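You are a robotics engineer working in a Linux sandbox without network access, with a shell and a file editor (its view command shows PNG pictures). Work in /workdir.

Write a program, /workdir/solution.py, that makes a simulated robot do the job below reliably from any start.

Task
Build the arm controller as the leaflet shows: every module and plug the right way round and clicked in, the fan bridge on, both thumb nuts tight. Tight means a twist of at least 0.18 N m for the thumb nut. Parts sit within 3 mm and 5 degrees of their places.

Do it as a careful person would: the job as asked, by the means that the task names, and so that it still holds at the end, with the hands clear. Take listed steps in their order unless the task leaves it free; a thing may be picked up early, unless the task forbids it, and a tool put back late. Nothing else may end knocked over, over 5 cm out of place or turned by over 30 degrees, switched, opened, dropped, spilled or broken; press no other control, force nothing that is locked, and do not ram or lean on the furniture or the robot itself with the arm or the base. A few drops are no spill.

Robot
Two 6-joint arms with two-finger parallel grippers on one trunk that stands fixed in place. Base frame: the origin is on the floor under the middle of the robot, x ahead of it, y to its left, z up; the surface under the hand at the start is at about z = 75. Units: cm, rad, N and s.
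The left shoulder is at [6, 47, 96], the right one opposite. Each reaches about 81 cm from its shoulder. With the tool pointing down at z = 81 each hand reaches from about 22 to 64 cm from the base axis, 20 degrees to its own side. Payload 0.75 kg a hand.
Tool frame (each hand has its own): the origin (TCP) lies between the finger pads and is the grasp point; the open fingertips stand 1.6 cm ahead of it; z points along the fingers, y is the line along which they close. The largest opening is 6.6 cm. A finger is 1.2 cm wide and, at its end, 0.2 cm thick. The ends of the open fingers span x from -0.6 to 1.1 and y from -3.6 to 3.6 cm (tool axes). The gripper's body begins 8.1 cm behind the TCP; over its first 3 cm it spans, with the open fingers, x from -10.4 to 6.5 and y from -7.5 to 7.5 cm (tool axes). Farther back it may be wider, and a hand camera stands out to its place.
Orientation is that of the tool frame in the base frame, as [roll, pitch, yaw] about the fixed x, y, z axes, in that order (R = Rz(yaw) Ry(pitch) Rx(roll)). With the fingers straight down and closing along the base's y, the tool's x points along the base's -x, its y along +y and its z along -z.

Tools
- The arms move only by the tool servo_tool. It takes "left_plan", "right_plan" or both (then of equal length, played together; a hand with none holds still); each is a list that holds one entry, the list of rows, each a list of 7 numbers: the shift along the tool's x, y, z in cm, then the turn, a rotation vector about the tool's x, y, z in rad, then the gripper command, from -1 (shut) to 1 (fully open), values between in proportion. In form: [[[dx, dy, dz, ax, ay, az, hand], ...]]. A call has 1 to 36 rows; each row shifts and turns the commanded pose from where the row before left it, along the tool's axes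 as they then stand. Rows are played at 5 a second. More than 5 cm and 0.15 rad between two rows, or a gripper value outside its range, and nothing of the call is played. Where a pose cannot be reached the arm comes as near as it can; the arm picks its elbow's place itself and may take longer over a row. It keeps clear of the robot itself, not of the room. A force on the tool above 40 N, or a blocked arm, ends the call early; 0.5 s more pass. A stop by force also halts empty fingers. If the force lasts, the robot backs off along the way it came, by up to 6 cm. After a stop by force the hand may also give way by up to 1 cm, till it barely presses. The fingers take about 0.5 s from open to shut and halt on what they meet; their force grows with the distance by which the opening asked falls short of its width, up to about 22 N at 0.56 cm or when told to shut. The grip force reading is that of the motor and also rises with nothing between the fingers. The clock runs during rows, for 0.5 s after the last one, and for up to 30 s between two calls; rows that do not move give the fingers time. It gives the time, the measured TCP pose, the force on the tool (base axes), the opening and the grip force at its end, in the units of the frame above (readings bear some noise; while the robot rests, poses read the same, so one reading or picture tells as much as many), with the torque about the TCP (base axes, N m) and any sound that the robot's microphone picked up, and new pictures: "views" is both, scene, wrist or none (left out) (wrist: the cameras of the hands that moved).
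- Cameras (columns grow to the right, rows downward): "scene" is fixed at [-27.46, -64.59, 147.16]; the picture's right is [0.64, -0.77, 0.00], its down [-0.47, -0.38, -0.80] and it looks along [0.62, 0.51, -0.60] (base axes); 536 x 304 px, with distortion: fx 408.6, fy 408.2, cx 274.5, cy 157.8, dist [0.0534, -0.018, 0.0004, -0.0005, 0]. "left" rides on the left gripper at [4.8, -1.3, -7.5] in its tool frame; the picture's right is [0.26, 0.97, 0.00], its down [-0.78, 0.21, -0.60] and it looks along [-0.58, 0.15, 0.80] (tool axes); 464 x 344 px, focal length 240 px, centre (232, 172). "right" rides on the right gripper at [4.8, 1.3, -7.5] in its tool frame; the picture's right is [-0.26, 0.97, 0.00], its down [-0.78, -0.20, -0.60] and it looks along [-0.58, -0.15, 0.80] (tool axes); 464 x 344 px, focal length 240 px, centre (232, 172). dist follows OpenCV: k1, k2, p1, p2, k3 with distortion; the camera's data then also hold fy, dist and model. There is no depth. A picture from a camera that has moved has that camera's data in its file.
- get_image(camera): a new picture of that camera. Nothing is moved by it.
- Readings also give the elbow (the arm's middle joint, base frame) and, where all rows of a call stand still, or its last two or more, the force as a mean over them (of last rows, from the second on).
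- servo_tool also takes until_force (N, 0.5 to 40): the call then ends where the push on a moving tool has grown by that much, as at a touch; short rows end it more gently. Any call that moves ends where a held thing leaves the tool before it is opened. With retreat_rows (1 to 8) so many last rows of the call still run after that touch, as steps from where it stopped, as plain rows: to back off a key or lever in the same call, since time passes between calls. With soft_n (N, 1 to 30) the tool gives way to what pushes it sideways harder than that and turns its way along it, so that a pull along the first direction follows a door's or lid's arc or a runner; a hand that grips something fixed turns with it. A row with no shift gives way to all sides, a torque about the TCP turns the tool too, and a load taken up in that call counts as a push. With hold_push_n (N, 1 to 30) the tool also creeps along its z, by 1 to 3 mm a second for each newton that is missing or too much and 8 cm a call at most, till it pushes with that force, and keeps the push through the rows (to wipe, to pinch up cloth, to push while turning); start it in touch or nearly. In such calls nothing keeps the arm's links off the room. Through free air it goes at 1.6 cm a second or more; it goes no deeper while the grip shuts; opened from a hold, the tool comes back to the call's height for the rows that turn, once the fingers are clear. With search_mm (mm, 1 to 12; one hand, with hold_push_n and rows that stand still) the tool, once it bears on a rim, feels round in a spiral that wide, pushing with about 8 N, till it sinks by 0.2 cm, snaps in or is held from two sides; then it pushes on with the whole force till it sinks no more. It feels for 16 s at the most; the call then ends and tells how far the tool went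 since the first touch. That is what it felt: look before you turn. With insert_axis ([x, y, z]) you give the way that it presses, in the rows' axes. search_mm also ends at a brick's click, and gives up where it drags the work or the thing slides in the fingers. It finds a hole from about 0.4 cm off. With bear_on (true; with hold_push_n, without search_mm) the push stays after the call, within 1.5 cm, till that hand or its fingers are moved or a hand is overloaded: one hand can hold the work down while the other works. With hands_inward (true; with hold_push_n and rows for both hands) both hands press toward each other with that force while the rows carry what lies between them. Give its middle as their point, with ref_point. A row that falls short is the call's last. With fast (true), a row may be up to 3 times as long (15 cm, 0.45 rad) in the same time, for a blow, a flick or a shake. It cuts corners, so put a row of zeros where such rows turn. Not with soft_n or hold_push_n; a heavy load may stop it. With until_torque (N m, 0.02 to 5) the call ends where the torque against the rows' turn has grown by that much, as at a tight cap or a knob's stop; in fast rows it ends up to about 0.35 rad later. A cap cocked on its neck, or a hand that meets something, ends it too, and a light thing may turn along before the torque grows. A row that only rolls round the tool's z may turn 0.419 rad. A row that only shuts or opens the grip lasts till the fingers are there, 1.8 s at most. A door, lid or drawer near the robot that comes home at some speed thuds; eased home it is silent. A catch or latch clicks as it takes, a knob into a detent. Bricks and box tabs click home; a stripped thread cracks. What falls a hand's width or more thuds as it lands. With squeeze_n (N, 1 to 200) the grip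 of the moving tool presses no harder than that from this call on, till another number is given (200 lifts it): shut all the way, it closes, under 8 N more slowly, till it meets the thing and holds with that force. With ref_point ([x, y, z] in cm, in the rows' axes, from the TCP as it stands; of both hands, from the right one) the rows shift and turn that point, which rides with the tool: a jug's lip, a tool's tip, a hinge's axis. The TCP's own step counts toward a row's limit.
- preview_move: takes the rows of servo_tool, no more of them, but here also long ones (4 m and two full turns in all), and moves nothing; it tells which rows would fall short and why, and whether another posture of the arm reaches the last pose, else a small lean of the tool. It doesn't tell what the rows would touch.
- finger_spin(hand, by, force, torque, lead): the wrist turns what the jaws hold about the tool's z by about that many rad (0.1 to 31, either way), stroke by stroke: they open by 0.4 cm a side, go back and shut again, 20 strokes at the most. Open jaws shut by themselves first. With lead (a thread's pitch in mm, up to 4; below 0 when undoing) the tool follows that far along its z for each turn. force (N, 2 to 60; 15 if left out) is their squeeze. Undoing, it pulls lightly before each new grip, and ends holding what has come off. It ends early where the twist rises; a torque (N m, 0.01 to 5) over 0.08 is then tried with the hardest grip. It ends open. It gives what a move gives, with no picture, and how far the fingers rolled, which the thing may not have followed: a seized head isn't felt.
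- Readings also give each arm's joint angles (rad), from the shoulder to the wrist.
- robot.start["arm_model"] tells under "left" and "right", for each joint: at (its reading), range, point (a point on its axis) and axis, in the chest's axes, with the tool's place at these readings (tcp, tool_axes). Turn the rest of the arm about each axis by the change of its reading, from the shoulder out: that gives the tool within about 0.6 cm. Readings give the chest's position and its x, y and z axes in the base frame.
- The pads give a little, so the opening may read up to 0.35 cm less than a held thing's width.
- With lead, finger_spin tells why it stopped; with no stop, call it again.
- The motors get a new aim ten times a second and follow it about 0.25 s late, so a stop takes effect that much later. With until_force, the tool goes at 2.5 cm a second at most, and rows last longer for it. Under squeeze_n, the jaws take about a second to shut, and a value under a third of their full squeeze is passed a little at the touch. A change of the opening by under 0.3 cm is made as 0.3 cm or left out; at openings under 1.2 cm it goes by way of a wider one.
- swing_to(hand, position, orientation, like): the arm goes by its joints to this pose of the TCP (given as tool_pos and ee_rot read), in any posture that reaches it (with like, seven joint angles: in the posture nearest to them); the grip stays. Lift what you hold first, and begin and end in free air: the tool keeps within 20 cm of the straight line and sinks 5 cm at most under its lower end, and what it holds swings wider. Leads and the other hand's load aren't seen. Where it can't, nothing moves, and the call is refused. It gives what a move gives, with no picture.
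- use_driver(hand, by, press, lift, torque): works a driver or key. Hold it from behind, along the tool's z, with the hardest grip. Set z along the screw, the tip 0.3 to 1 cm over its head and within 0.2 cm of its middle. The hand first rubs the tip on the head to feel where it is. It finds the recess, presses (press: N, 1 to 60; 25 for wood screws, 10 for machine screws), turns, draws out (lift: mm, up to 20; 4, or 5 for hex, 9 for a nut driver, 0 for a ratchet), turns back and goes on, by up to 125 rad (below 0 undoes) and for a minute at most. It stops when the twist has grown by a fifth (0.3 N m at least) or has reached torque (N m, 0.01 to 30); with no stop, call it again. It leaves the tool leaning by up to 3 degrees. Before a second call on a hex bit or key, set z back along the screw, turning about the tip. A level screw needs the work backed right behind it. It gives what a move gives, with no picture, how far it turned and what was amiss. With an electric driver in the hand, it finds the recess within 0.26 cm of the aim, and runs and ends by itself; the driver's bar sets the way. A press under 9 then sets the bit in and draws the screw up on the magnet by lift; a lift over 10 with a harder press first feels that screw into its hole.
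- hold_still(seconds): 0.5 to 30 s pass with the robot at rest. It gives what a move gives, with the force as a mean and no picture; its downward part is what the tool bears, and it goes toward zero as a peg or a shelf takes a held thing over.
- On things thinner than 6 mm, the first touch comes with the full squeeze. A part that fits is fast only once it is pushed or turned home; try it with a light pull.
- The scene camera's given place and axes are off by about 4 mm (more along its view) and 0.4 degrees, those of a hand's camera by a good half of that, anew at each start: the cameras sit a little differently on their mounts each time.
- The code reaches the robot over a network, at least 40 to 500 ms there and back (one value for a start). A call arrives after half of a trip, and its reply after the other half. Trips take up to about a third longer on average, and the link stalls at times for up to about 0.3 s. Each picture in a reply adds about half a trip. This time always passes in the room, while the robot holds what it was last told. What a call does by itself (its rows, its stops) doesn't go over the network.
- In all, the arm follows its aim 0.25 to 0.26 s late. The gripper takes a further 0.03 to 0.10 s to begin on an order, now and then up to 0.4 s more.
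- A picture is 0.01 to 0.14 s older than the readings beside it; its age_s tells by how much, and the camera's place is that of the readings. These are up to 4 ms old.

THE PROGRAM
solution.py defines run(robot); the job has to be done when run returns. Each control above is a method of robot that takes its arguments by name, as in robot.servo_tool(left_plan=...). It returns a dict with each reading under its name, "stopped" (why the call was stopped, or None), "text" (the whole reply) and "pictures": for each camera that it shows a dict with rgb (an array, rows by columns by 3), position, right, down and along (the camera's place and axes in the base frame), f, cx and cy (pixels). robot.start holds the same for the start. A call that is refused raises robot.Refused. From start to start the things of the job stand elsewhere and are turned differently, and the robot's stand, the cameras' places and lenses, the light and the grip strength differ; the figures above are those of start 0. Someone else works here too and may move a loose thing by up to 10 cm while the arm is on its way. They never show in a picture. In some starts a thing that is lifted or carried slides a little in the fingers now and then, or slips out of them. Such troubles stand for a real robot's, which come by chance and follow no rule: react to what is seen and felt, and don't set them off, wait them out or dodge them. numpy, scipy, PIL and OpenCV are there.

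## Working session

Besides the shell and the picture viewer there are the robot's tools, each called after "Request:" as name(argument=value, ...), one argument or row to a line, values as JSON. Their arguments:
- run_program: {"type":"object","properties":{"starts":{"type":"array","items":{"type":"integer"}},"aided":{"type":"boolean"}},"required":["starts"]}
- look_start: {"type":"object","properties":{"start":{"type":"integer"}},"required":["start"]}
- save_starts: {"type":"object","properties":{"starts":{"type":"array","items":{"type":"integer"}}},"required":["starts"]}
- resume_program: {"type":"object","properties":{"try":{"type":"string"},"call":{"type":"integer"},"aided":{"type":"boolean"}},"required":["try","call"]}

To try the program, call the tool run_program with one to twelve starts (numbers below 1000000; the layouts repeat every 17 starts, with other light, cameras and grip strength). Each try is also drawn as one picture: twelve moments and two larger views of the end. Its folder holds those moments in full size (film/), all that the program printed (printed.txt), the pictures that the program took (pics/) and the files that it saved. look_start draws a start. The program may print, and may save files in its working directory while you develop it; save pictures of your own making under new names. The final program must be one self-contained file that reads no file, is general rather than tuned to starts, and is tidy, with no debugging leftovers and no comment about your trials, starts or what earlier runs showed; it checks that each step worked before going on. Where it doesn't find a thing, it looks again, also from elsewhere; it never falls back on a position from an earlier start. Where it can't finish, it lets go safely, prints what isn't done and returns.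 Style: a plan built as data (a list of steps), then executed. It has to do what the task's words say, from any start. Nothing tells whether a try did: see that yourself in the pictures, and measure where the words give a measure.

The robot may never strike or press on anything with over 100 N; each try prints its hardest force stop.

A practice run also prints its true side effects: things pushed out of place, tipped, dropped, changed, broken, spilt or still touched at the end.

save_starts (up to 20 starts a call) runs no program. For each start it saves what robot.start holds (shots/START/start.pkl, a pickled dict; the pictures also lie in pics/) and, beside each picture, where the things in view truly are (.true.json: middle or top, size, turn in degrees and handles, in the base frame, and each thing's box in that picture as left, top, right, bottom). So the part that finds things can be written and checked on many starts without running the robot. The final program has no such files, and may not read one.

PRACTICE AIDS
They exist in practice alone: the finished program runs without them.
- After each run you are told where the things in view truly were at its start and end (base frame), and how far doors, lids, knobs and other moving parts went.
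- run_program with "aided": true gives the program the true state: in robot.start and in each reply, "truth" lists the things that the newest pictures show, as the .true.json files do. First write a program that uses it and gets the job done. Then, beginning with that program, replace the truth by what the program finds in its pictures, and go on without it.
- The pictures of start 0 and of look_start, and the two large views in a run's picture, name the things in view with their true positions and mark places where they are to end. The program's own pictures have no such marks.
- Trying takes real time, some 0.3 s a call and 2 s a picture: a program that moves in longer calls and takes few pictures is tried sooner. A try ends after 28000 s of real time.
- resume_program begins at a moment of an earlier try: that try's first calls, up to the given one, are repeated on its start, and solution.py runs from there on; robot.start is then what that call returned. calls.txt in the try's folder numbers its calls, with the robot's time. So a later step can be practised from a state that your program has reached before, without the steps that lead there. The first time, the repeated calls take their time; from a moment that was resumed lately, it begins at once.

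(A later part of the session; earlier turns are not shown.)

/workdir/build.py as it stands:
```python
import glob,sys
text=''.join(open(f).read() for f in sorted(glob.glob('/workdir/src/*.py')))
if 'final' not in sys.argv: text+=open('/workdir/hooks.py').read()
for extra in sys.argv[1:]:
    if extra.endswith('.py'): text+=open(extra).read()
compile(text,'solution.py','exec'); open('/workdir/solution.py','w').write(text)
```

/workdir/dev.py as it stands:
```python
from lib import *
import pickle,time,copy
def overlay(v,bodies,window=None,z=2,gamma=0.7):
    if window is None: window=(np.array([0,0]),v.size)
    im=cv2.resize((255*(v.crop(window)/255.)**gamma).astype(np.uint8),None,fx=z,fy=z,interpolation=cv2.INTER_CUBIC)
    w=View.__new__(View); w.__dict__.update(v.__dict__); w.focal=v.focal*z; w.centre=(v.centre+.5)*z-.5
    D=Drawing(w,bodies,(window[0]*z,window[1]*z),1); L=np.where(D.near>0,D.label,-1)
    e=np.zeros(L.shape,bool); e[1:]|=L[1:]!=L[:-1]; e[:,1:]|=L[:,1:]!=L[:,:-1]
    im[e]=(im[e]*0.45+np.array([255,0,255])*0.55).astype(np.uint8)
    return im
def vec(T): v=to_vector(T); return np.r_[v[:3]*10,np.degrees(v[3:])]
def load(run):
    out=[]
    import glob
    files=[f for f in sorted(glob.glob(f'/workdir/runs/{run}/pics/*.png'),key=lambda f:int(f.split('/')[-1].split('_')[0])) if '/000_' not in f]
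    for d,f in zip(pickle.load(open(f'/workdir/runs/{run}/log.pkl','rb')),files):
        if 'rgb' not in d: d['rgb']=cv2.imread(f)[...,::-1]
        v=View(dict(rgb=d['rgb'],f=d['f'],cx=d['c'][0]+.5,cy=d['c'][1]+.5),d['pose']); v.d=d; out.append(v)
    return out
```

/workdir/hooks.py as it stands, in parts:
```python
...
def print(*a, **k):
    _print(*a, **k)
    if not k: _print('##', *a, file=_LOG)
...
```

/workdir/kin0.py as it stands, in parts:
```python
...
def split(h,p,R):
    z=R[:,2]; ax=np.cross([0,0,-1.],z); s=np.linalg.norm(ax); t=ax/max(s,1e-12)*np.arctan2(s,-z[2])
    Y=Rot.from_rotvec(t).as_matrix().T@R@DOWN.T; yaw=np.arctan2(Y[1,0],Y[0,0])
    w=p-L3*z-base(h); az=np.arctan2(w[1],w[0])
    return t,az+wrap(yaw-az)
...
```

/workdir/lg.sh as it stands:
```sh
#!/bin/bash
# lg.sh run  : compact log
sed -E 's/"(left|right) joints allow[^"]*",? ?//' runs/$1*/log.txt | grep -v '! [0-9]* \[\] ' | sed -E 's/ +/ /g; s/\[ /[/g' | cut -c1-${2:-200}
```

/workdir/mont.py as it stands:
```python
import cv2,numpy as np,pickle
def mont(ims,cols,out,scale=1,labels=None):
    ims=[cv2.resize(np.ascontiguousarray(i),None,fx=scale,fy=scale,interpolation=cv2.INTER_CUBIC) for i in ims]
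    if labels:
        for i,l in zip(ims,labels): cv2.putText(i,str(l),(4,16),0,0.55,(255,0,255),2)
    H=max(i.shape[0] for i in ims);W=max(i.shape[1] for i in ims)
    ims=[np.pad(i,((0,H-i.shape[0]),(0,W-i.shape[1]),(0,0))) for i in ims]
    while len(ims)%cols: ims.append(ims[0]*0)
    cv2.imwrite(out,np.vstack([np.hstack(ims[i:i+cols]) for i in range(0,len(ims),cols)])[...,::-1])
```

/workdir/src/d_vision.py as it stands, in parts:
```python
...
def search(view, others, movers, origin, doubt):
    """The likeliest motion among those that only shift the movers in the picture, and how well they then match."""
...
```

```bash
cd /workdir && cat src/d_vision.py
```

```text
# ---------------------------------------------------------------- vision: draw the models, compare, correct

SOFTNESS, COARSE = 0.65, 1.2                      # blur in pixels: of a lens, and for coarse searches
Body = namedtuple('Body', 'shape pose')
Fit = namedtuple('Fit', 'motion doubt agreement')


def blur(image, sigma):
    return cv2.GaussianBlur(image, (0, 0), sigma, borderType=cv2.BORDER_REPLICATE)


def grow(mask, radius):
    return cv2.dilate(mask.astype(np.uint8), np.ones((2 * radius + 1,) * 2, np.uint8)) > 0


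def sample(image, pixels):
    pixels = np.ascontiguousarray(pixels[:, None], np.float32)
    return cv2.remap(image, pixels, None, cv2.INTER_CUBIC, borderMode=cv2.BORDER_REPLICATE)[:, 0]


def edge_band(image, sigma):
    return blur(image, sigma) - blur(image, 2 * sigma + 1.5)


def contrast(image):
    root = np.sqrt(image + 8)
    return blur(root, COARSE) - blur(root, 4 * COARSE)


class View:
    """A picture of a hand camera with the pose that the camera is believed to have had."""

    def __init__(self, picture, pose):
        self.image = picture['rgb'].astype(np.float32)
        self.focal, self.centre = picture['f'], np.array([picture['cx'], picture['cy']]) - 0.5
        self.size = np.array(self.image.shape[1::-1])
        self.pose, self.contrast = pose, contrast(self.image)

    def project(self, points):
        local = apply(inverse(self.pose), points)
        return self.focal * local[..., :2] / np.maximum(local[..., 2:], 0.5) + self.centre

    def flow(self, origin, motion, points):
        """How the pixels of points, given in the axes of origin, change with the six parts of a motion there."""
        here, *near = (self.project(apply(origin @ from_vector(motion + step), points)) for step in 1e-4 * np.eye(7, 6, -1))
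        return (np.stack(near, -1) - here[..., None]) * 1e4

    def rays(self, pixels):
        flat = (np.asarray(pixels, float) - self.centre) / self.focal
        return np.concatenate([flat, np.ones_like(flat[..., :1])], -1) @ self.pose[:3, :3].T

    def on_plane(self, pixels, height):
        rays = self.rays(pixels)
        return self.pose[:3, 3] + rays * (height - self.pose[2, 3]) / np.minimum(rays[..., 2:], -1e-3)

    def window(self, bodies, margin):
        """The part of the picture round these bodies, as (low corner, high corner); None if out of sight."""
        pixels = np.vstack([self.project(apply(body.pose, body.shape.points)) for body in bodies])
        low = np.maximum(pixels.min(0) - margin, 0).astype(int)
        high = np.minimum(pixels.max(0) + margin, self.size).astype(int)
        return (low, high) if (high - low).min() > margin + 4 else None

    def crop(self, window):
        (u0, v0), (u1, v1) = window
        return self.image[v0:v1, u0:u1]


class Drawing:
    """The bodies as a view would show them in a window, finer than its pixels."""

    def __init__(self, view, bodies, window, fine=2):
        low, high = window
        self.window, self.fine = window, fine
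        self.width, self.height = high - low
        xs, ys = (((np.arange(n * fine) + 0.5) / fine - 0.5 + low[i] - view.centre[i]).astype(np.float32)
                  / np.float32(view.focal) for i, n in enumerate(high - low))
        near = np.zeros((len(ys), len(xs)), np.float32)
        label = np.zeros(near.shape, np.int16)
        shades, self.owners = [np.zeros((1, 3))], [None]
        to_camera = inverse(view.pose)
        for body in bodies:
            if self._draw(body.shape, to_camera @ body.pose, len(self.owners), xs, ys, near, label):
                shades.append(body.shape.shades(body.pose))
                self.owners += [body] * len(shades[-1])
        self.shades = np.vstack(shades).astype(np.float32)
        count = self.width * self.height
        cells = label.reshape(self.height, fine, self.width, fine).transpose(0, 2, 1, 3).reshape(count, -1)
        self.cover = sparse.csr_matrix((np.full(cells.size, fine ** -2, np.float32), cells.ravel(),
                                        np.arange(count + 1) * fine ** 2), shape=(count, len(self.shades)))
        self.known = (cells.min(1) > 0).reshape(self.height, self.width)
        self.label, self.near = label[fine // 2::fine, fine // 2::fine], near[fine // 2::fine, fine // 2::fine]

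    @staticmethod
    def _draw(shape, pose, first, xs, ys, near, label):
        points = apply(pose, shape.points)
        flat = points[:, :2] / np.maximum(points[:, 2:], 1e-3)
        columns, rows = np.searchsorted(xs, flat[:, 0]), np.searchsorted(ys, flat[:, 1])
        if columns.min() == columns.max() or rows.min() == rows.max():
            return False
        normals = shape.normals @ pose[:3, :3].T
        offsets = (normals * points[shape.anchors]).sum(1)
        for face in np.flatnonzero(offsets < -1e-3):
            ring = shape.faces[face]
            c0, c1, r0, r1 = columns[ring].min(), columns[ring].max(), rows[ring].min(), rows[ring].max()
            if c0 == c1 or r0 == r1:
                continue
            x, y = xs[c0:c1], ys[r0:r1, None]
            p, q = points[ring].T, points[np.roll(ring, 1)].T
            a, b, c = p[1] * q[2] - p[2] * q[1], p[2] * q[0] - p[0] * q[2], p[0] * q[1] - p[1] * q[0]
            limits = (-(b * y + c) / np.where(a == 0, 1e-12, a)).astype(np.float32)
            inside = ((x >= limits[:, a >= 0].max(1, keepdims=True, initial=-9))
                      & (x <= limits[:, a < 0].min(1, keepdims=True, initial=9)))
            slope = (normals[face] / offsets[face]).astype(np.float32)
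            nearness = slope[0] * x + (slope[1] * y + slope[2])
            inside &= nearness > near[r0:r1, c0:c1]
            np.copyto(near[r0:r1, c0:c1], nearness, where=inside)
            label[r0:r1, c0:c1][inside] = first + shape.shade_of[face] if shape.shade_of[face] >= 0 else 0
        return True

    def mask(self, bodies):
        return np.array([any(owner is body for body in bodies) for owner in self.owners])[self.label]

    def paint(self, shades):
        return (self.cover @ shades).reshape(self.height, self.width, 3)

    def best_shades(self, image, softness, stiffness):
        """The shades that best explain the image, held near the usual ones by stiffness."""
        usable = (~grow(~self.known, 2)).astype(np.float32)[..., None]
        areas = (self.cover.T @ usable.ravel())[:, None]
        gain = ((image * usable).sum((0, 1)) + 1) / ((self.paint(self.shades) * usable).sum((0, 1)) + 1)
        usual = self.shades * np.clip(gain, 0.5, 1.8).astype(np.float32)
        shades = usual.copy()
        for _ in range(8):
            rest = blur((image - blur(self.paint(shades), softness)) * usable, softness)
            shades += 1.4 * (self.cover.T @ rest.reshape(-1, 3) + stiffness * (usual - shades)) / (areas + stiffness)
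        return shades


def align(view, others, movers, origin, doubt, total, scales):
    """Move the movers as one rigid thing, beginning with the motion total, till their drawing lies on the picture.

    The motion is counted along and about the axes of origin; doubt is the covariance expected of those six.
    The fit holds the motion, the covariance that is left and how well the edges agree (0 to 1).
    """
    spread = np.linalg.cholesky(doubt + 1e-12 * np.eye(6))
    for scale in scales:
        motion = origin @ from_vector(total) @ inverse(origin)
        moved = [Body(body.shape, motion @ body.pose) for body in movers]
        window = view.window(moved, int(6 + 4 * scale))
        if window is None:
            return Fit(np.eye(4), doubt, 0.0)
        drawing = Drawing(view, others + moved, window, 2 if scale > 1 or np.prod(window[1] - window[0]) > 30000 else 3)
        image = view.crop(window)
        model = blur(drawing.paint(drawing.best_shades(image, SOFTNESS, 6.0 * scale ** 3)), SOFTNESS)
        hidden = grow(~drawing.known, 2)
        model[hidden] = image[hidden]
        seen, wanted = edge_band(image, scale), edge_band(model, scale)
        slopes = np.stack([cv2.Scharr(wanted, -1, 1, 0), cv2.Scharr(wanted, -1, 0, 1)], -1) / 32
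        strength = blur((slopes ** 2).sum((2, 3)), scale + 0.5)
        kernel = np.ones((2 * int(1.5 + scale) + 1,) * 2, np.uint8)
        own = drawing.mask(moved)
        own_near = cv2.dilate(drawing.near * own, kernel)
        chosen = ((own_near > cv2.dilate(drawing.near * ~own, kernel)) & ~grow(hidden, int(scale))
                  & (strength > (1.5 / scale) ** 2))
        chosen[:2], chosen[-2:], chosen[:, :2], chosen[:, -2:] = False, False, False, False
        rows, columns = np.nonzero(chosen)
        if len(rows) < 40:
            return Fit(np.eye(4), doubt, 0.0)
        stride = len(rows) // 12000 + 1
        rows, columns = rows[::stride], columns[::stride]
        pixels = np.c_[columns, rows] + window[0]
        points = view.pose[:3, 3] + view.rays(pixels) / own_near[rows, columns, None]
        points = apply(inverse(motion @ origin), points)
        flow = view.flow(origin, total, points) @ spread
        noise = np.sqrt((1.5 / scale) ** 2 + (0.35 * scale) ** 2 * strength[rows, columns])[:, None]
        jacobian = (slopes[rows, columns] @ flow / noise[..., None]).reshape(-1, 6)
        wanted = wanted[rows, columns] / noise
        for _ in range(8):
            found = sample(seen, view.project(apply(origin @ from_vector(total), points)) - window[0]) / noise
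            errors = found - wanted
            weights = np.repeat(1 / (1 + (errors ** 2).sum(1) / 3), 3) * stride / (250 * scale)
            covariance = np.linalg.inv(jacobian.T @ (jacobian * weights[:, None]) + np.eye(6))
            total = total - spread @ covariance @ (jacobian.T @ (weights * errors.ravel()) + np.linalg.solve(spread, total))
    found = np.clip(found, -4, 4)
    return Fit(origin @ from_vector(total) @ inverse(origin), spread @ covariance @ spread.T,
               float((found * wanted).sum() / (norm(found) * norm(wanted) + 1e-9)))


def matches(view, others, movers, reach, halo=3):
    """How well the movers, drawn in their usual colours, match the picture at each shift up to reach pixels."""
    window = view.window(movers, halo + 3)
    drawing = window and Drawing(view, others + movers, window, 1)
    mask = window and (grow(drawing.mask(movers), halo) & ~grow(~drawing.known, 2)).astype(np.float32)
    if not window or mask.sum() < 60:
        return np.zeros((2 * reach + 1,) * 2)
    known = drawing.known.astype(np.float32)[..., None]
    model = drawing.paint(drawing.shades)
    model = contrast(np.where(known > 0, model, blur(model * known, 3) / (blur(known, 3)[..., None] + 1e-3))) * mask[..., None]
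    area = cv2.copyMakeBorder(view.contrast, *[reach] * 4, cv2.BORDER_CONSTANT)
    area = area[window[0][1]:window[1][1] + 2 * reach, window[0][0]:window[1][0] + 2 * reach]
    energy = np.maximum(cv2.matchTemplate((area ** 2).sum(2), mask, cv2.TM_CCORR), 0)
    return cv2.matchTemplate(area, model, cv2.TM_CCORR) / np.sqrt((energy + 0.02 * mask.sum()) * (model ** 2).sum() + 1e-6)


def search(view, others, movers, origin, doubt):
    """The likeliest motion among those that only shift the movers in the picture, and how well they then match."""
    window = view.window(movers, 0)
    if window is None:
        return np.zeros(6), 0.0
    middle = view.on_plane(np.mean(window, 0), apply(movers[0].pose, movers[0].shape.middle)[2])
    flow = view.flow(origin, np.zeros(6), apply(inverse(origin), middle))
    scatter = flow @ doubt @ flow.T + np.eye(2)
    reach = int(min(3 * np.sqrt(np.linalg.eigvalsh(scatter)[1]), 90))
    shifts = np.mgrid[-reach:reach + 1, -reach:reach + 1][::-1].reshape(2, -1)
    scores = matches(view, others, movers, reach).ravel()
    best = np.argmax(scores - 0.01 * (shifts * np.linalg.solve(scatter, shifts)).sum(0))
    return doubt @ flow.T @ np.linalg.solve(scatter, shifts[:, best]), float(scores[best])


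def locate(view, others, movers, origin, doubt, scales=(2.0, 1.2, 0.7, 0.7)):
    return align(view, others, movers, origin, doubt, search(view, others, movers, origin, doubt)[0], scales)


def tint(colours):
    """The mean hue of some colours, as a point whose distance from grey is their saturation."""
    red, green, blue = colours.T
    return (np.stack([red - green, (red + green) / 2 - blue]) / (colours.mean(1) + 10)).mean(1)


def appraise(view, others, body):
    """The share of a body that is in plain sight, and how far its tint is from what glare could make of the usual one."""
    window = view.window([body], 2)
    if window is None:
        return 0.0, 0.0
    drawing = Drawing(view, others + [body], window, 1)
    own = drawing.mask([body])
    whole = cv2.contourArea(cv2.convexHull(view.project(apply(body.pose, body.shape.points)).astype(np.float32)))
    inner = ~grow(~own, 1)
    if inner.sum() < 10:
        return 0.0, 0.0
    seen, usual = tint(view.crop(window)[inner]), tint(drawing.paint(drawing.shades)[inner])
    return own.sum() / whole, norm(seen - usual * np.clip(seen @ usual / (usual @ usual + 1e-6), 0.35, 1.3))


def odd_spots(view, bodies):
    """The pixels round which the picture differs most from the drawing, the oddest first."""
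    drawing = Drawing(view, bodies, (np.zeros(2, int), view.size), 1)
    model = blur(drawing.paint(drawing.best_shades(view.image, SOFTNESS, 50.0)), SOFTNESS)
    clear = ~grow(~drawing.known, 3)
    gap = (np.sqrt(view.image + 8) - np.sqrt(np.maximum(model, 0) + 8)) * clear[..., None]
    gap -= 0.6 * gap.mean(2, keepdims=True)
    oddness = blur(np.linalg.norm(blur(gap, 1.0), axis=2), 4.0) * clear
    rows, columns = np.nonzero((oddness >= cv2.dilate(oddness, np.ones((15, 15), np.uint8))) & (oddness > 1.5))
    return np.c_[columns, rows][np.argsort(-oddness[rows, columns])]


def camera_offset(views):
    """How far a camera lies from its given place on the hand, by the fingers' outlines in (view, opening) pairs."""
    offset = np.zeros(3)
    greys = [blur(view.image.mean(2), 0.7) for view, _ in views]
    for reach in (22, 16, 10, 6, 3, 2):
        steps = np.arange(-reach, reach + 0.1, 0.25)
        slopes, gaps = [], []
        for (view, opening), grey in zip(views, greys):
            for side in (-1, 1):
                edges = (FINGER_EDGES + (0, opening / 2, 0)) * (1, side, 1) - offset
                inside = view.project(edges.mean((0, 1)))
                for edge, count in zip(edges, (5, 24, 24)):
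                    points = np.linspace(*edge, count)
                    pixels = view.project(points)
                    normal = (pixels[-1] - pixels[0])[::-1] * (-1, 1)
                    normal *= np.sign(normal @ (pixels[0] - inside)) / norm(normal)
                    line = (pixels[:, None] + steps[:, None] * normal).reshape(-1, 2)
                    rise = 4 * np.gradient(sample(grey, line).reshape(count, -1), axis=1)
                    rise *= sample(grey, line - 2 * normal).reshape(count, -1) < 75
                    clear = rise.max(1) > 10
                    gaps.append(steps[rise.argmax(1)][clear])
                    slopes.append(np.stack([(view.project(points - 0.01 * axis) - pixels) @ normal / 0.01
                                            for axis in np.eye(3)], 1)[clear])
        slopes, gaps, change = np.vstack(slopes), np.concatenate(gaps), np.zeros(3)
        for _ in range(10):
            weighted = slopes.T / np.sqrt(1 + ((gaps - slopes @ change) / 0.5) ** 2)
            change = np.linalg.solve(weighted @ slopes + 4 * np.eye(3), weighted @ gaps - 4 * offset)
        offset += change
    return offset
```

```bash
cd /workdir && python3 build.py && ls runs | tail -15 && for s in 0 1 3 5 6 7 8 9 12 13; do echo "start $s: $(./lg.sh 029_start${s}_ 2>/dev/null | head -0)"; done; ls -d runs/029*; for d in runs/029*; do echo $d; grep -E 'roll -?[0-9.]+ -> 2\.[5-9]' $d/log.txt | awk '{printf "%s ", $6}'; echo; done
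```

```text
028_start3
028_start5
028_start7
028_start9
029_start0
029_start1
029_start12
029_start13
029_start3
029_start5
029_start6
029_start7
029_start8
029_start9
030_start0
start 0: 
start 1: 
start 3: 
start 5: 
start 6: 
start 7: 
start 8: 
start 9: 
start 12: 
start 13: 
runs/029_start0
runs/029_start1
runs/029_start12
runs/029_start13
runs/029_start3
runs/029_start5
runs/029_start6
runs/029_start7
runs/029_start8
runs/029_start9
runs/029_start0
0.050 0.070 0.020 0.030 0.010 0.010 0.030 0.050 0.000 0.080 0.020 0.010 0.040 0.050 
runs/029_start1
-0.020 0.050 0.030 0.060 0.030 0.020 0.000 0.030 0.000 0.030 0.030 0.000 0.020 0.020 
runs/029_start12
-0.010 0.040 0.030 0.080 -0.020 0.030 0.040 0.050 0.020 0.010 0.040 0.010 0.100 0.030 
runs/029_start13
0.050 0.090 0.010 0.100 0.040 -0.010 0.020 0.070 0.070 0.020 0.030 0.000 0.010 0.060 
runs/029_start3
0.050 -0.010 0.030 0.070 0.060 0.000 0.020 0.030 0.020 0.050 0.030 0.030 0.010 0.040 
runs/029_start5
0.030 0.020 0.020 -0.010 0.040 0.040 0.030 0.060 0.030 0.090 0.020 0.060 0.030 0.030 
runs/029_start6
0.060 0.010 -0.020 -0.020 0.010 0.030 0.070 0.010 0.060 0.050 -0.010 0.010 0.040 -0.030 
runs/029_start7
0.020 0.070 0.020 0.020 -0.010 0.020 0.030 0.060 0.040 0.020 0.000 0.000 0.080 0.060 
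runs/029_start8
0.000 0.060 -0.010 0.040 0.050 0.030 0.020 0.050 0.030 0.010 0.030 0.040 0.020 0.040 
runs/029_start9
0.100 0.050 0.050 0.050 0.040 0.020 0.030 0.020 0.060 0.030 0.030 0.070 -0.010 0.140 
```

```bash
cd /workdir && cat x3_nut.py; cat fake.py | head -150
```

```text
import numpy as np
def run(robot):
    H='left'; log=open('log.txt','w',buffering=1); S=dict(cmd=robot.start[H+'_joint angles'][6], grip=-1.0)
    def nut():
        r=robot.get_image(camera=H); t=r['truth']; t=t['things'] if isinstance(t,dict) else t
        n=[x for x in t if x['name']=='thumb nut' and x['centre'][2]>80]; b=[x for x in t if 'bridge' in x['name']]
        return [(x['yaw'],x['centre']) for x in n+b]
    def step(a,still=0,pic=True,tag=''):
        n=int(abs(a)/.14)+1
        r=robot.servo_tool(**{H+'_plan':[[[0,0,0,0,0,a/n,S['grip']]]*n+[[0,0,0,0,0,0,S['grip']]]*still]}); S['cmd']+=a
        q=r[H+'_joint angles'][6]
        print(tag,'t %.1f a %.2f q %.3f lag %.3f T %.2f w %.2f g %.1f'%(r['time_s'],a,q,S['cmd']-q,-r[H+'_ft_torque'][2]*-1,r[H+'_width'],r[H+'_grasp_force']),nut() if pic else '',r['stopped'] or '',[l for l in r['text'].splitlines() if 'heard' in l],file=log)
        return r
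    def regrip():
        S['grip']=0.2; step(0,3,tag='open'); r=step(-2.7-S['cmd'],1,tag='back'); S['cmd']=r[H+'_joint angles'][6]; S['grip']=-1.0; step(0,3,tag='shut')
    print(robot.start['text'],file=log); step(0)
    for i in range(20): step(.05)
    for i in range(3): step(0,tag='still')
    regrip()
    for i in range(8): step(.02)
    for i in range(6): step(.05)
    for i in range(4): step(0,tag='still')
    regrip()
    for i in range(3): step(.1)
    regrip()
    for i in range(6): step(.05)
# a stand-in robot with a crude world, drawn by the program's own renderer: catches slips of the pen
import pickle,sys,numpy as np
REL={'fan bridge':[(10.5,0)],'processor':[(8.8,18)],'regulator':[(9.8,-14)],'relay':[(9.8,-21)],'red driver':[(2.3,13.5)],'yellow driver':[(2.3,20.5)],'white driver':[(-4.2,13.5)],'terminal plug':[(-4.7,-13.5),(-4.7,-20.5)],'thumb nut':[(2.5,-13.5),(2.5,-20.5)]}
def make(G,centre,tumble={},slips=(),seed=0):
    globals().update({k:v for k,v in G.items() if not k.startswith('__') and k not in ('print',)})
    return Fake(centre,tumble,slips,seed)
class Fake:
    class Refused(Exception): pass
    def __init__(s,centre,tumble,slips,seed):
        st=pickle.load(open('/workdir/shots/0/start.pkl','rb')); s.rng=np.random.default_rng(seed); s.slips=set(slips); s.lifts=0; s.t=0; s.hits={}
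        s.T={h:frame(st[h+'_tool_pos'],Rotation.from_euler('xyz',st[h+'_ee_rot']).as_matrix()) for h in SHOULDER}
        s.C=dict(s.T); s.w={h:6.6 for h in SHOULDER}; s.F={h:0. for h in SHOULDER}; s.twist=0; s.held={h:None for h in SHOULDER}; s.mount={}
        for h in SHOULDER:
            p=st['pictures'][h]; M=inverse(s.T[h])@frame(p['position'],Rotation.from_matrix(np.stack([p['right'],p['down'],p['along']],1)).as_matrix())
            s.mount[h]=shift(*camera_offset([(View(p,M),6.6)]))@M
        s.B=shift(*centre,FLOOR); s.board,s.tray=(Thing(Kind(n,1,1,sh,[])) for n,sh in (('board',board_shape()),('tray',tray_shape())))
        s.board.put(s.B); s.tray.put(s.B@shift(2.8,0,-.4)); s.parts=[]
        for k in KIT:
            for xy in REL[k.name]:
                p=Thing(k); p.put(s.B@shift(*xy)); p.turns=0; p.home=False; s.parts.append(p)
        s.start=dict(st,text='',stopped=None)
    def drop(s,p,face=None):
        P=p.pose
        if face is None: 
            i=np.argmax(np.abs(P[2,:3])); a=P[:3,i]*np.sign(P[2,i])
            if not p.kind.symmetry and i<2: a=unit(np.array([0,0,1.])-P[:3,2]*P[2,2])
            R=turn(*np.cross(a,(0,0,1))*(np.arccos(np.clip(a[2],-1,1))/max(norm(np.cross(a,(0,0,1))),1e-9)))@frame(axes=P[:3,:3])
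        else: R=turn(z=s.rng.uniform(0,7))@face
        m=p.middle; R=shift(*m[:2],0)@p.shape.resting(R); z=s.ground(p,R); p.put(shift(z=z)@R)
    def ground(s,p,P):
        l=apply(inverse(s.B),P[:3,3])
        if slant(P)<.1:
            if any(norm(l[:2]-x[:2])<.15 for x in SOCKETS.values()): return FLOOR+PCB_TOP
            if p.name=='fan bridge' and norm(l[:2]-(.83,0))<.15: return FLOOR+POST_TOP
            if p.name=='thumb nut' and any(norm(l[:2]-x)<.15 for x in STUDS.values()): return FLOOR+max(NUT_START-p.turns*.0136,NUT_HOME)
        return float(Relief([t for t in [s.tray,s.board]+s.parts if t is not p],0).under(apply(P,lattice(p.shape.low*.6,p.shape.high*.6,.5))).max())
    def reply(s,text='',stopped=None):
        r=dict(text=text,stopped=stopped,time_s=s.t)
        for h in SHOULDER:
            r.update({h+'_tool_pos':s.T[h][:3,3].copy(),h+'_ee_rot':Rotation.from_matrix(s.T[h][:3,:3]).as_euler('xyz'),h+'_width':s.w[h],h+'_ft_force':[0,0,s.F[h]],h+'_ft_torque':[0,0,s.twist+s.rng.normal()*.03]})
        return r
    def servo_tool(s,ref_point=(0,0,0),until_torque=None,**k):
        (key,plan),=k.items(); h=key[:-5]; text=''; s.t+=.8
        for row in plan[0]:
            row=np.array(row); s.t+=.2
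            if norm(row[:3])>5 or norm(row[3:6])>(.15 if norm(row[3:5]) else .419): raise s.Refused(str(row))
            old=s.T[h]; s.T[h]=s.C[h]=s.C[h]@shift(*ref_point)@from_vector(row[:6])@shift(*-np.array(ref_point)); want=(row[6]+1)*3.3; p=s.held[h]
            q=joint_angles(h,s.T[h])
            if (q<LOWEST_ANGLES-.15).any() or (q>HIGHEST_ANGLES+.15).any() or q[2]<.2: s.hits['limit %s'%np.flatnonzero((q<LOWEST_ANGLES-.15)|(q>HIGHEST_ANGLES+.15))]=round(s.t)
            if p and want>s.w[h]: s.T[h]=s.C[h]=old; s.held[h]=None; s.drop(p); s.w[h]=want; s.F[h]=0; s.twist=0; p=None
            elif not p:
                s.w[h]=want
                if want<.1:
                    tip=apply(s.T[h],FINGERTIP); p=min(s.parts,key=lambda p:gap(tip[None],p))
                    if gap(tip[None],p)<.1 and tip[2]<p.top-.3:
                        y=apply(inverse(s.T[h])@p.pose,p.shape.points)[:,1]; s.held[h]=p; s.w[h]=np.ptp(y) if not(p.upright and p.kind.grips[0][2]<np.ptp(y)-.3 and p.name[:3] in 'pro reg red yel whi fan') else p.kind.grips[0][2]
                        s.rel=inverse(s.T[h])@p.pose; s.lifts+=1; s.z0=s.T[h][2,3]; s.way=0
                    else: p=None
            if p:
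                if s.F[h]>0 and abs(row[5])>.04 and norm(row[3:5])==0: s.T[h]=shift(z=-.3)@old@shift(*ref_point)@from_vector(row[:6])@shift(*-np.array(ref_point))
                P=s.T[h]@s.rel; on_stud=p.name=='thumb nut' and abs(P[2,3]-FLOOR-5.3)<.8 and s.ground(p,P)>FLOOR+5
                if on_stud and abs(row[5])>.01:
                    p.turns+=row[5]; s.twist=min(.33,.04+max(0,p.turns-39)*.8)
                    if until_torque and s.twist>.15: return s.reply(text,'torque')
                if s.F[h]>0 and not (abs(row[5])>.04 and norm(row[3:5])==0): s.T[h]=shift(z=s.C[h][2,3]-old[2,3])@old; P=s.T[h]@s.rel
                depth=s.ground(p,P)-apply(P,p.shape.points)[:,2].min()
                if depth>0:
                    if depth>.3 and norm(row[:2])>.5 and not s.F[h]: s.hits['load '+p.name]=round(s.t)
                    s.F[h]=7.5+depth*12; s.T[h]=shift(z=depth)@s.T[h]
                    if s.F[h]>15 and not p.home and abs(s.ground(p,P)-FLOOR-PCB_TOP)<.01: p.home=True; text='heard: snap'
                else: s.F[h]=0; s.T[h]=s.C[h]
                p.put(s.T[h]@s.rel); s.way+=norm(row[:3])
                if s.lifts in s.slips and s.way>3:
                    s.held[h]=None; s.w[h]=0; s.slips.discard(s.lifts)
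                    faces=[turn(x=np.pi),turn(y=np.pi/2),turn(y=-np.pi/2)]+[turn(x=np.pi/2)]*(p.name!='processor')
                    s.drop(p,None if p.name=='fan bridge' else faces[s.rng.integers(len(faces))]); print('fake: dropped',p.name,p.middle,p.pose[2,:3]); return s.reply('','left the tool')
            pts=apply(s.T[h],np.vstack([PALM_POINTS,open_fingers(s.w[h])]))
            if pts[:,2].min()<FLOOR+7:
                for t in [s.tray,s.board]+s.parts:
                    if t is not p and norm((t.middle-s.T[h][:3,3])[:2])<t.shape.radius+14 and gap(pts[pts[:,2]<FLOOR+7],t)==0 and norm((t.middle-s.T[h][:3,3])[:2])>1.5: s.hits['hand '+t.name]=round(s.t)
            over=(np.abs(apply(inverse(s.tray.pose),pts)[:,1])-24.95)[pts[:,2]<101.5]
            if len(over) and over.max()>3.2 and norm((s.T[h]-s.B)[:2,3])<32: s.hits['overhang %.0f'%over.max()]=round(s.t)
        return s.reply(text)
    def get_image(s,camera):
        h=camera; pic=dict(rgb=np.zeros((344,464,3)),f=240.,cx=232.,cy=172.); v=View(pic,s.T[h]@s.mount[h])
        bodies=[t.body for t in [s.tray,s.board]+s.parts]+[Body(FINGERS[d],s.T[h]@shift(y=d*s.w[h]/2)) for d in (-1,1)]
        D=Drawing(v,bodies,(np.zeros(2,int),v.size),2); D.shades[0]=40
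        pic['rgb']=np.clip(blur(D.paint(D.shades),.65)+s.rng.normal(size=(344,464,3))*2,0,255).astype(np.uint8)
        return dict(s.reply(),pictures={h:pic})
if __name__=='__main__':
    import os,time; os.makedirs('/tmp/fk'+sys.argv[1],exist_ok=True); os.chdir('/tmp/fk'+sys.argv[1])
    G={}; exec(compile(open('/workdir/solution.py').read(),'solution.py','exec'),G); G['_S']['cap']=1e5
    if len(sys.argv)>4: G['PLAN'][1:int(sys.argv[4])]=[]
    r=make(G,eval(sys.argv[2]),slips=eval(sys.argv[3]),seed=int(sys.argv[1])); G['run'](r)
    print('t %.0f'%r.t,r.hits,[(p.name[:4],p.home or round(p.turns,1)) for p in r.parts])
```

```bash
cd /workdir && grep -E '^( |open|back|shut|still)' runs/030_start0/log.txt | sed -E "s/\[\(//; s/\), \(.*//; s/\[\]//" | cut -c1-110 | head -70
```

```text
 t 1255.6 a 0.00 q 2.690 lag 0.001 T -0.02 w 2.49 g 21.6 23.0, [38.5, 12.8, 81.1]
 t 1257.3 a 0.05 q 2.648 lag 0.093 T 0.00 w 2.46 g 22.2 21.0, [38.5, 12.8, 81.1]
 t 1258.9 a 0.05 q 2.601 lag 0.190 T 0.04 w 2.46 g 21.8 19.0, [38.5, 12.8, 81.1]
 t 1260.7 a 0.05 q 2.552 lag 0.289 T 0.04 w 2.46 g 22.1 16.0, [38.5, 12.8, 81.1]
 t 1262.5 a 0.05 q 2.498 lag 0.393 T 0.04 w 2.46 g 21.9 13.0, [38.5, 12.8, 81.1]
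 t 1264.1 a 0.05 q 2.457 lag 0.484 T 0.06 w 2.46 g 22.5 11.0, [38.5, 12.8, 81.1]
 t 1265.8 a 0.05 q 2.403 lag 0.588 T 0.05 w 2.46 g 22.5 8.0, [38.5, 12.9, 81.1]
 t 1267.4 a 0.05 q 2.351 lag 0.690 T 0.03 w 2.46 g 22.1 5.0, [38.5, 12.9, 81.1]
 t 1269.1 a 0.05 q 2.299 lag 0.792 T -0.01 w 2.46 g 22.0 3.0, [38.5, 12.9, 81.1]
 t 1270.8 a 0.05 q 2.253 lag 0.888 T 0.03 w 2.46 g 21.9 0.0, [38.5, 12.9, 81.1]
 t 1272.5 a 0.05 q 2.208 lag 0.983 T 0.06 w 2.46 g 22.4 -2.0, [38.5, 12.9, 81.1]
 t 1274.2 a 0.05 q 2.157 lag 1.084 T 0.01 w 2.46 g 21.8 -5.0, [38.5, 12.9, 81.1]
 t 1275.8 a 0.05 q 2.105 lag 1.186 T 0.07 w 2.43 g 22.2 -7.0, [38.5, 12.9, 81.1]
 t 1277.7 a 0.05 q 2.065 lag 1.276 T 0.11 w 2.43 g 21.3 -10.0, [38.5, 12.9, 81.1]
 t 1279.4 a 0.05 q 2.011 lag 1.380 T 0.14 w 2.43 g 21.6 -12.0, [38.5, 12.9, 81.1]
 t 1281.1 a 0.05 q 1.963 lag 1.478 T 0.07 w 2.43 g 22.5 -13.0, [38.5, 12.9, 81.1]
 t 1282.7 a 0.05 q 1.916 lag 1.575 T 0.18 w 2.43 g 21.9 -15.0, [38.5, 12.9, 81.1]
 t 1284.4 a 0.05 q 1.873 lag 1.668 T 0.19 w 2.43 g 22.2 -16.0, [38.5, 12.9, 81.1]
 t 1286.1 a 0.05 q 1.820 lag 1.771 T 0.19 w 2.43 g 22.1 -17.0, [38.5, 12.9, 81.1]
 t 1287.8 a 0.05 q 1.780 lag 1.861 T 0.21 w 2.43 g 22.5 -18.0, [38.5, 12.9, 81.1]
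 t 1289.4 a 0.05 q 1.723 lag 1.968 T 0.19 w 2.43 g 21.9 -20.0, [38.5, 12.9, 81.1]
still t 1291.1 a 0.00 q 1.714 lag 1.977 T 0.10 w 2.43 g 22.3 -20.0, [38.5, 12.9, 81.1]
still t 1292.8 a 0.00 q 1.709 lag 1.982 T 0.06 w 2.43 g 21.5 -20.0, [38.5, 12.9, 81.1]
still t 1294.5 a 0.00 q 1.707 lag 1.984 T 0.07 w 2.43 g 22.2 -20.0, [38.5, 12.9, 81.1]
open t 1296.9 a 0.00 q 1.702 lag 1.989 T 0.05 w 3.93 g 0.1 -20.0, [38.5, 12.9, 81.1]
```

```bash
cd /workdir && ./lg.sh 029_start5 170 | grep -n -A45 "inner terminal" | head -90
```

```text
151:== plug_in ('terminal plug', 'inner terminal') t 523
152- route terminal plug 5.5 left 0.2s
153- route terminal plug 14.5 right 0.1s
154-pick terminal plug left across [-0. -1. 0.] tilt 0.00 at [23.08 -4.02 75.4 ] call 314
155- look 38 left board 0.47 [-0.5 -0.7 -0.2 0. -0. 0.1] sd [0.3 0.3 0.5]
156- follow terminal plug 0.68 1.00 [3.9 -1.9 0.1 -0. -0. 0.1]
157- look 39 left board 0.36 [-0.2 -0.8 0.1 0. 0. -0. ] sd [0.3 0.2 0.4]
158- follow terminal plug 0.63 1.00 [-0.3 0.7 0. -0. -0. 0.1]
159- ease 8 steps, left -0.06 [1.1 0.2] F [-2.1 5.2 1.2]
160- holds w 2.11 [-1. 0. 0.6 -0. -0.3 0. ]
161- withdraw 6 steps worst 2.5
162- carried 9 rows, top 9.9 off [2. -6. 20.]
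163- look 40 left board 0.65 [-0.2 -0.3 0.5 0.1 -0.1 -0.1] sd [0.1 0.1 0.1]
164- in hand [-0.5 0.2 0.4 -0.1 -0.3 -0.1] | 0.53 [0.5 0.2 0. ] 0.54 [0.2 1.2 0.3] 0.58 [0.6 1.4 3.4]
165- look 41 left board 0.65 [-0.1 -0.4 0.3 -0. -0.2 -0. ] sd [0. 0.1 0.1]
166- in hand [-0.3 0.3 0.4 -0.1 -0.4 0.1] | 0.50 [0.7 0.2 0.1] 0.51 [0.9 0.4 0.5] 0.59 [0.8 1.5 5.6]
167- ease 19 steps, left 0.44 [0.7 -0.3] F [2.8 1. 8.2]
168- withdraw 4 steps worst 1.1
169- look 42 left board 0.66 [-0.1 0.2 0.4 0.1 -0.1 -0. ] sd [0.1 0.1 0.1]
170- in hand [-0.5 0.2 0.4 -0.1 -0.3 -0.1] | 0.53 [0.5 0.1 0. ] 0.54 [0.3 1.1 0.3] 0.58 [0.6 1.5 3.7]
171- look 43 left board 0.65 [-0.1 -0.3 -0.1 -0. -0.1 -0. ] sd [0.1 0.1 0.1]
172- in hand [-0.2 0.2 0.3 -0.1 -0.4 -0.1] | 0.55 [0.8 0.2 0.1] 0.54 [1.1 0.7 0.5] 0.58 [0.5 2.3 5.8]
173- ease 30 steps, left 0.44 [0.6 0. ] F [-0.1 6.6 7.8]
174- withdraw 4 steps worst 1.1
175- look 44 left board 0.66 [0.2 0.8 0.1 0.1 -0.1 -0. ] sd [0.1 0.1 0.1]
176- in hand [-0.5 0.2 0.4 -0.1 -0.3 -0.1] | 0.53 [0.5 0.1 0.1] 0.53 [0.3 1.1 0.3] 0.56 [0.5 1.6 3.6]
177- look 45 left board 0.65 [-0.6 -0.6 -0. 0. -0.1 0.1] sd [0. 0.1 0.1]
178- in hand [-0.1 0.2 0.3 -0.1 -0.4 -0. ] | 0.54 [0.9 0.3 0.1] 0.52 [1.2 0.5 0.5] 0.57 [0.5 2.3 6. ]
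179- ease 7 steps, left 0.82 [0.6 -0.5] F [-0.1 1.1 7.3]
180- withdraw 5 steps worst 2.1
181- look 46 left board 0.68 [-0. -0.3 0.3 0.1 -0.1 -0. ] sd [0.1 0.1 0.1]
182- in hand [-0.5 0.3 0.4 -0.1 -0.3 -0.1] | 0.52 [0.5 0.1 0. ] 0.53 [0.3 1. 0.3] 0.55 [0.5 1.5 3.2]
183- look 47 left board 0.64 [-0.1 -0. -0.1 -0.1 -0.1 0. ] sd [0.1 0.1 0.1]
184- in hand [0. 0.2 0.3 -0.1 -0.4 -0.1] | 0.56 [1. 0.3 0.1] 0.53 [1.2 0.7 0.5] 0.56 [0.6 2.4 6.8]
185- ease 36 steps, left 0.46 [0.4 0.2] F [11.1 2. 8. ]
186- withdraw 5 steps worst 4.7
187-## setback: the terminal plug does not go in
188- carried 7 rows, top 8.6 off [2. -2. 15.]
189- look 48 left board 0.42 [-3.9 -0.2 -0.8 0.2 0.1 1.1] sd [0.3 0.2 0.3]
190- in hand [-0.9 0.1 -4.3 0. -1. 0.1] | 0.47 [1.4 0.4 0.1] 0.77 [-0. 4.9 0.7] 0.82 [-0.4 5.9 2.8]
191- ease 12 steps, left 0.12 [-0.4 -0.4] F [-0.2 0.3 8.9]
192- withdraw 8 steps worst 1.9
193- route terminal plug 0.4 left 0.2s
194- route terminal plug 10.9 right 0.1s
195-pick terminal plug left across [-1. 0. 0.] tilt -0.00 at [25.03 -2.58 75.4 ] call 492
196- look 49 left board 0.74 [-1.9 4.6 -0.2 -0.1 0.1 0.8] sd [0.2 0.3 0.4]
```

```bash
cd /workdir && cat ov.py lib.py; export OMP_NUM_THREADS=1; python3 ov.py 029_start5 hand 3 41 45 48
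```

```text
# ov.py run look name[,name] ... : overlays of looks round a thing
from dev import *
from mont import mont
import sys,glob
run=glob.glob(f'/workdir/runs/{sys.argv[1]}*')[0].split('/')[-1]
V=load(run); SH={k.name:k.shape for k in KIT}; SH['board']=board_shape(); SH['tray']=tray_shape()
def bodies(v): return [Body(SH[n],p) for n,p in v.d['things'] if p is not None]+[Body(FINGERS[s],v.d['tool']@shift(y=s*v.d['w']/2)) for s in (-1,1)]
if __name__=='__main__':
    ims=[];lab=[]; mode=sys.argv[2]; z=int(sys.argv[3])
    for a in sys.argv[4:]:
        v=V[int(a)]
        w=None if mode=='full' else (np.array([150,100]),np.array([330,270])) if mode=='hand' else tuple(np.array(list(map(int,mode.split(',')))).reshape(2,2))
        ims+= [overlay(v,[],w,z),overlay(v,bodies(v),w,z)]; lab+=[a,a]
    mont(ims,2 if mode=='full' else 4,'v/a.png',1,lab)
import glob
for _f in sorted(glob.glob('/workdir/src/[a-y]_*.py')): exec(compile(open(_f).read(),_f,'exec'))
np.set_printoptions(precision=2,suppress=True,linewidth=200)
```

View /workdir/v/a.png

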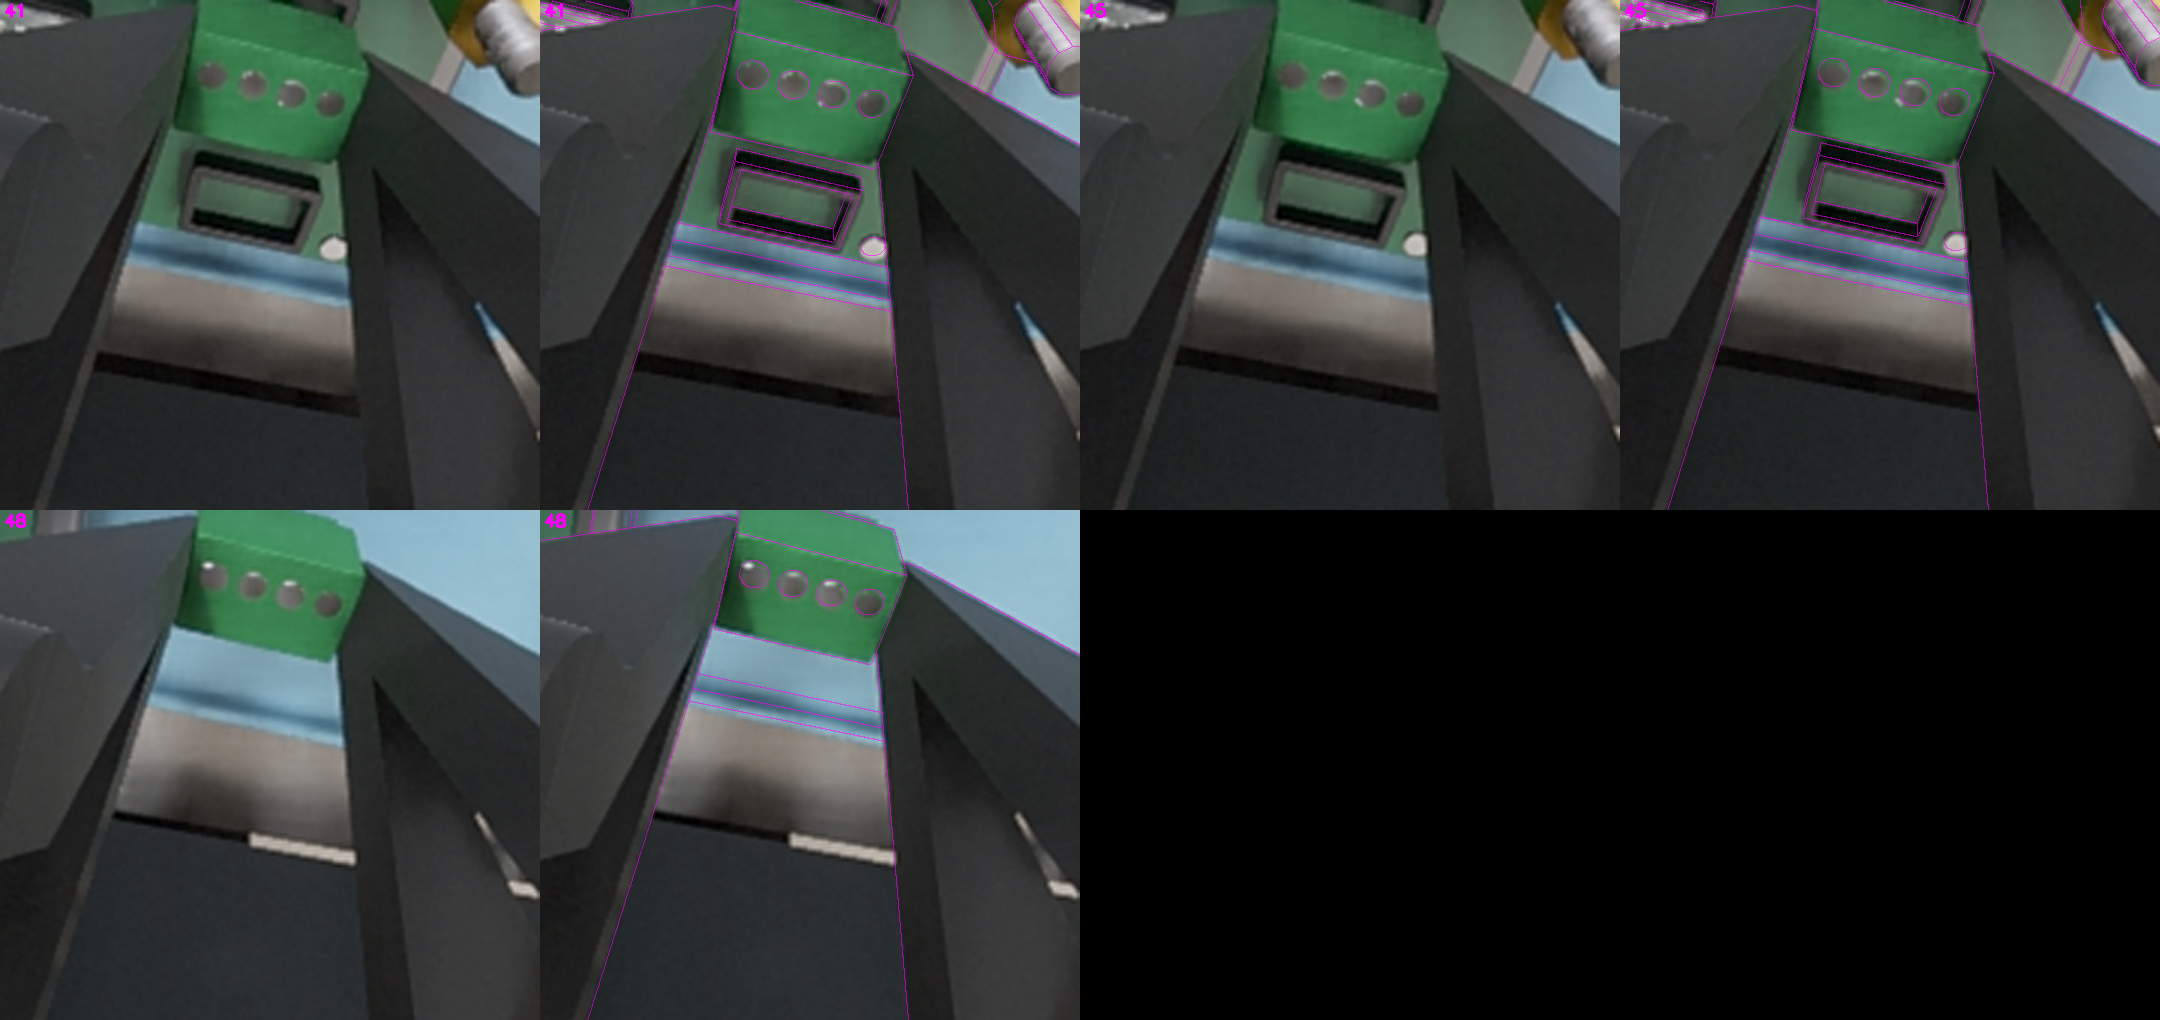

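```bash
cd /workdir && python3 - <<'E'
import glob,re,collections
R=collections.defaultdict(list)
for f in sorted(glob.glob('runs/02[5-9]*/log.txt')):
    L=open(f).read().split('\n'); step=''; inhand=0
    for i,l in enumerate(L):
        if l.startswith('=='): step=l.split("'")[1] if "'" in l else ''
        if 'in hand' in l: inhand+=1
        if l.startswith('pick') or 'carried' in l: inhand=0
        m=re.search(r'ease (\d+) steps, left (\S+)',l)
        if m and inhand>=2:
            nxt=[x for x in L[i+1:i+4] if '!' not in x][0]
            R[step].append((float(m[2]),'' if ('press' in nxt or step=='fan bridge') else '*'+f[5:8]+'/'+f.split('start')[1][:-8])); inhand=0
for k,v in R.items(): print(k,' '.join('%.2f%s'%x for x in sorted(v)))
E
```

```text
Traceback (most recent call last):
  File "<stdin>", line 11, in <module>
IndexError: list index out of range
```

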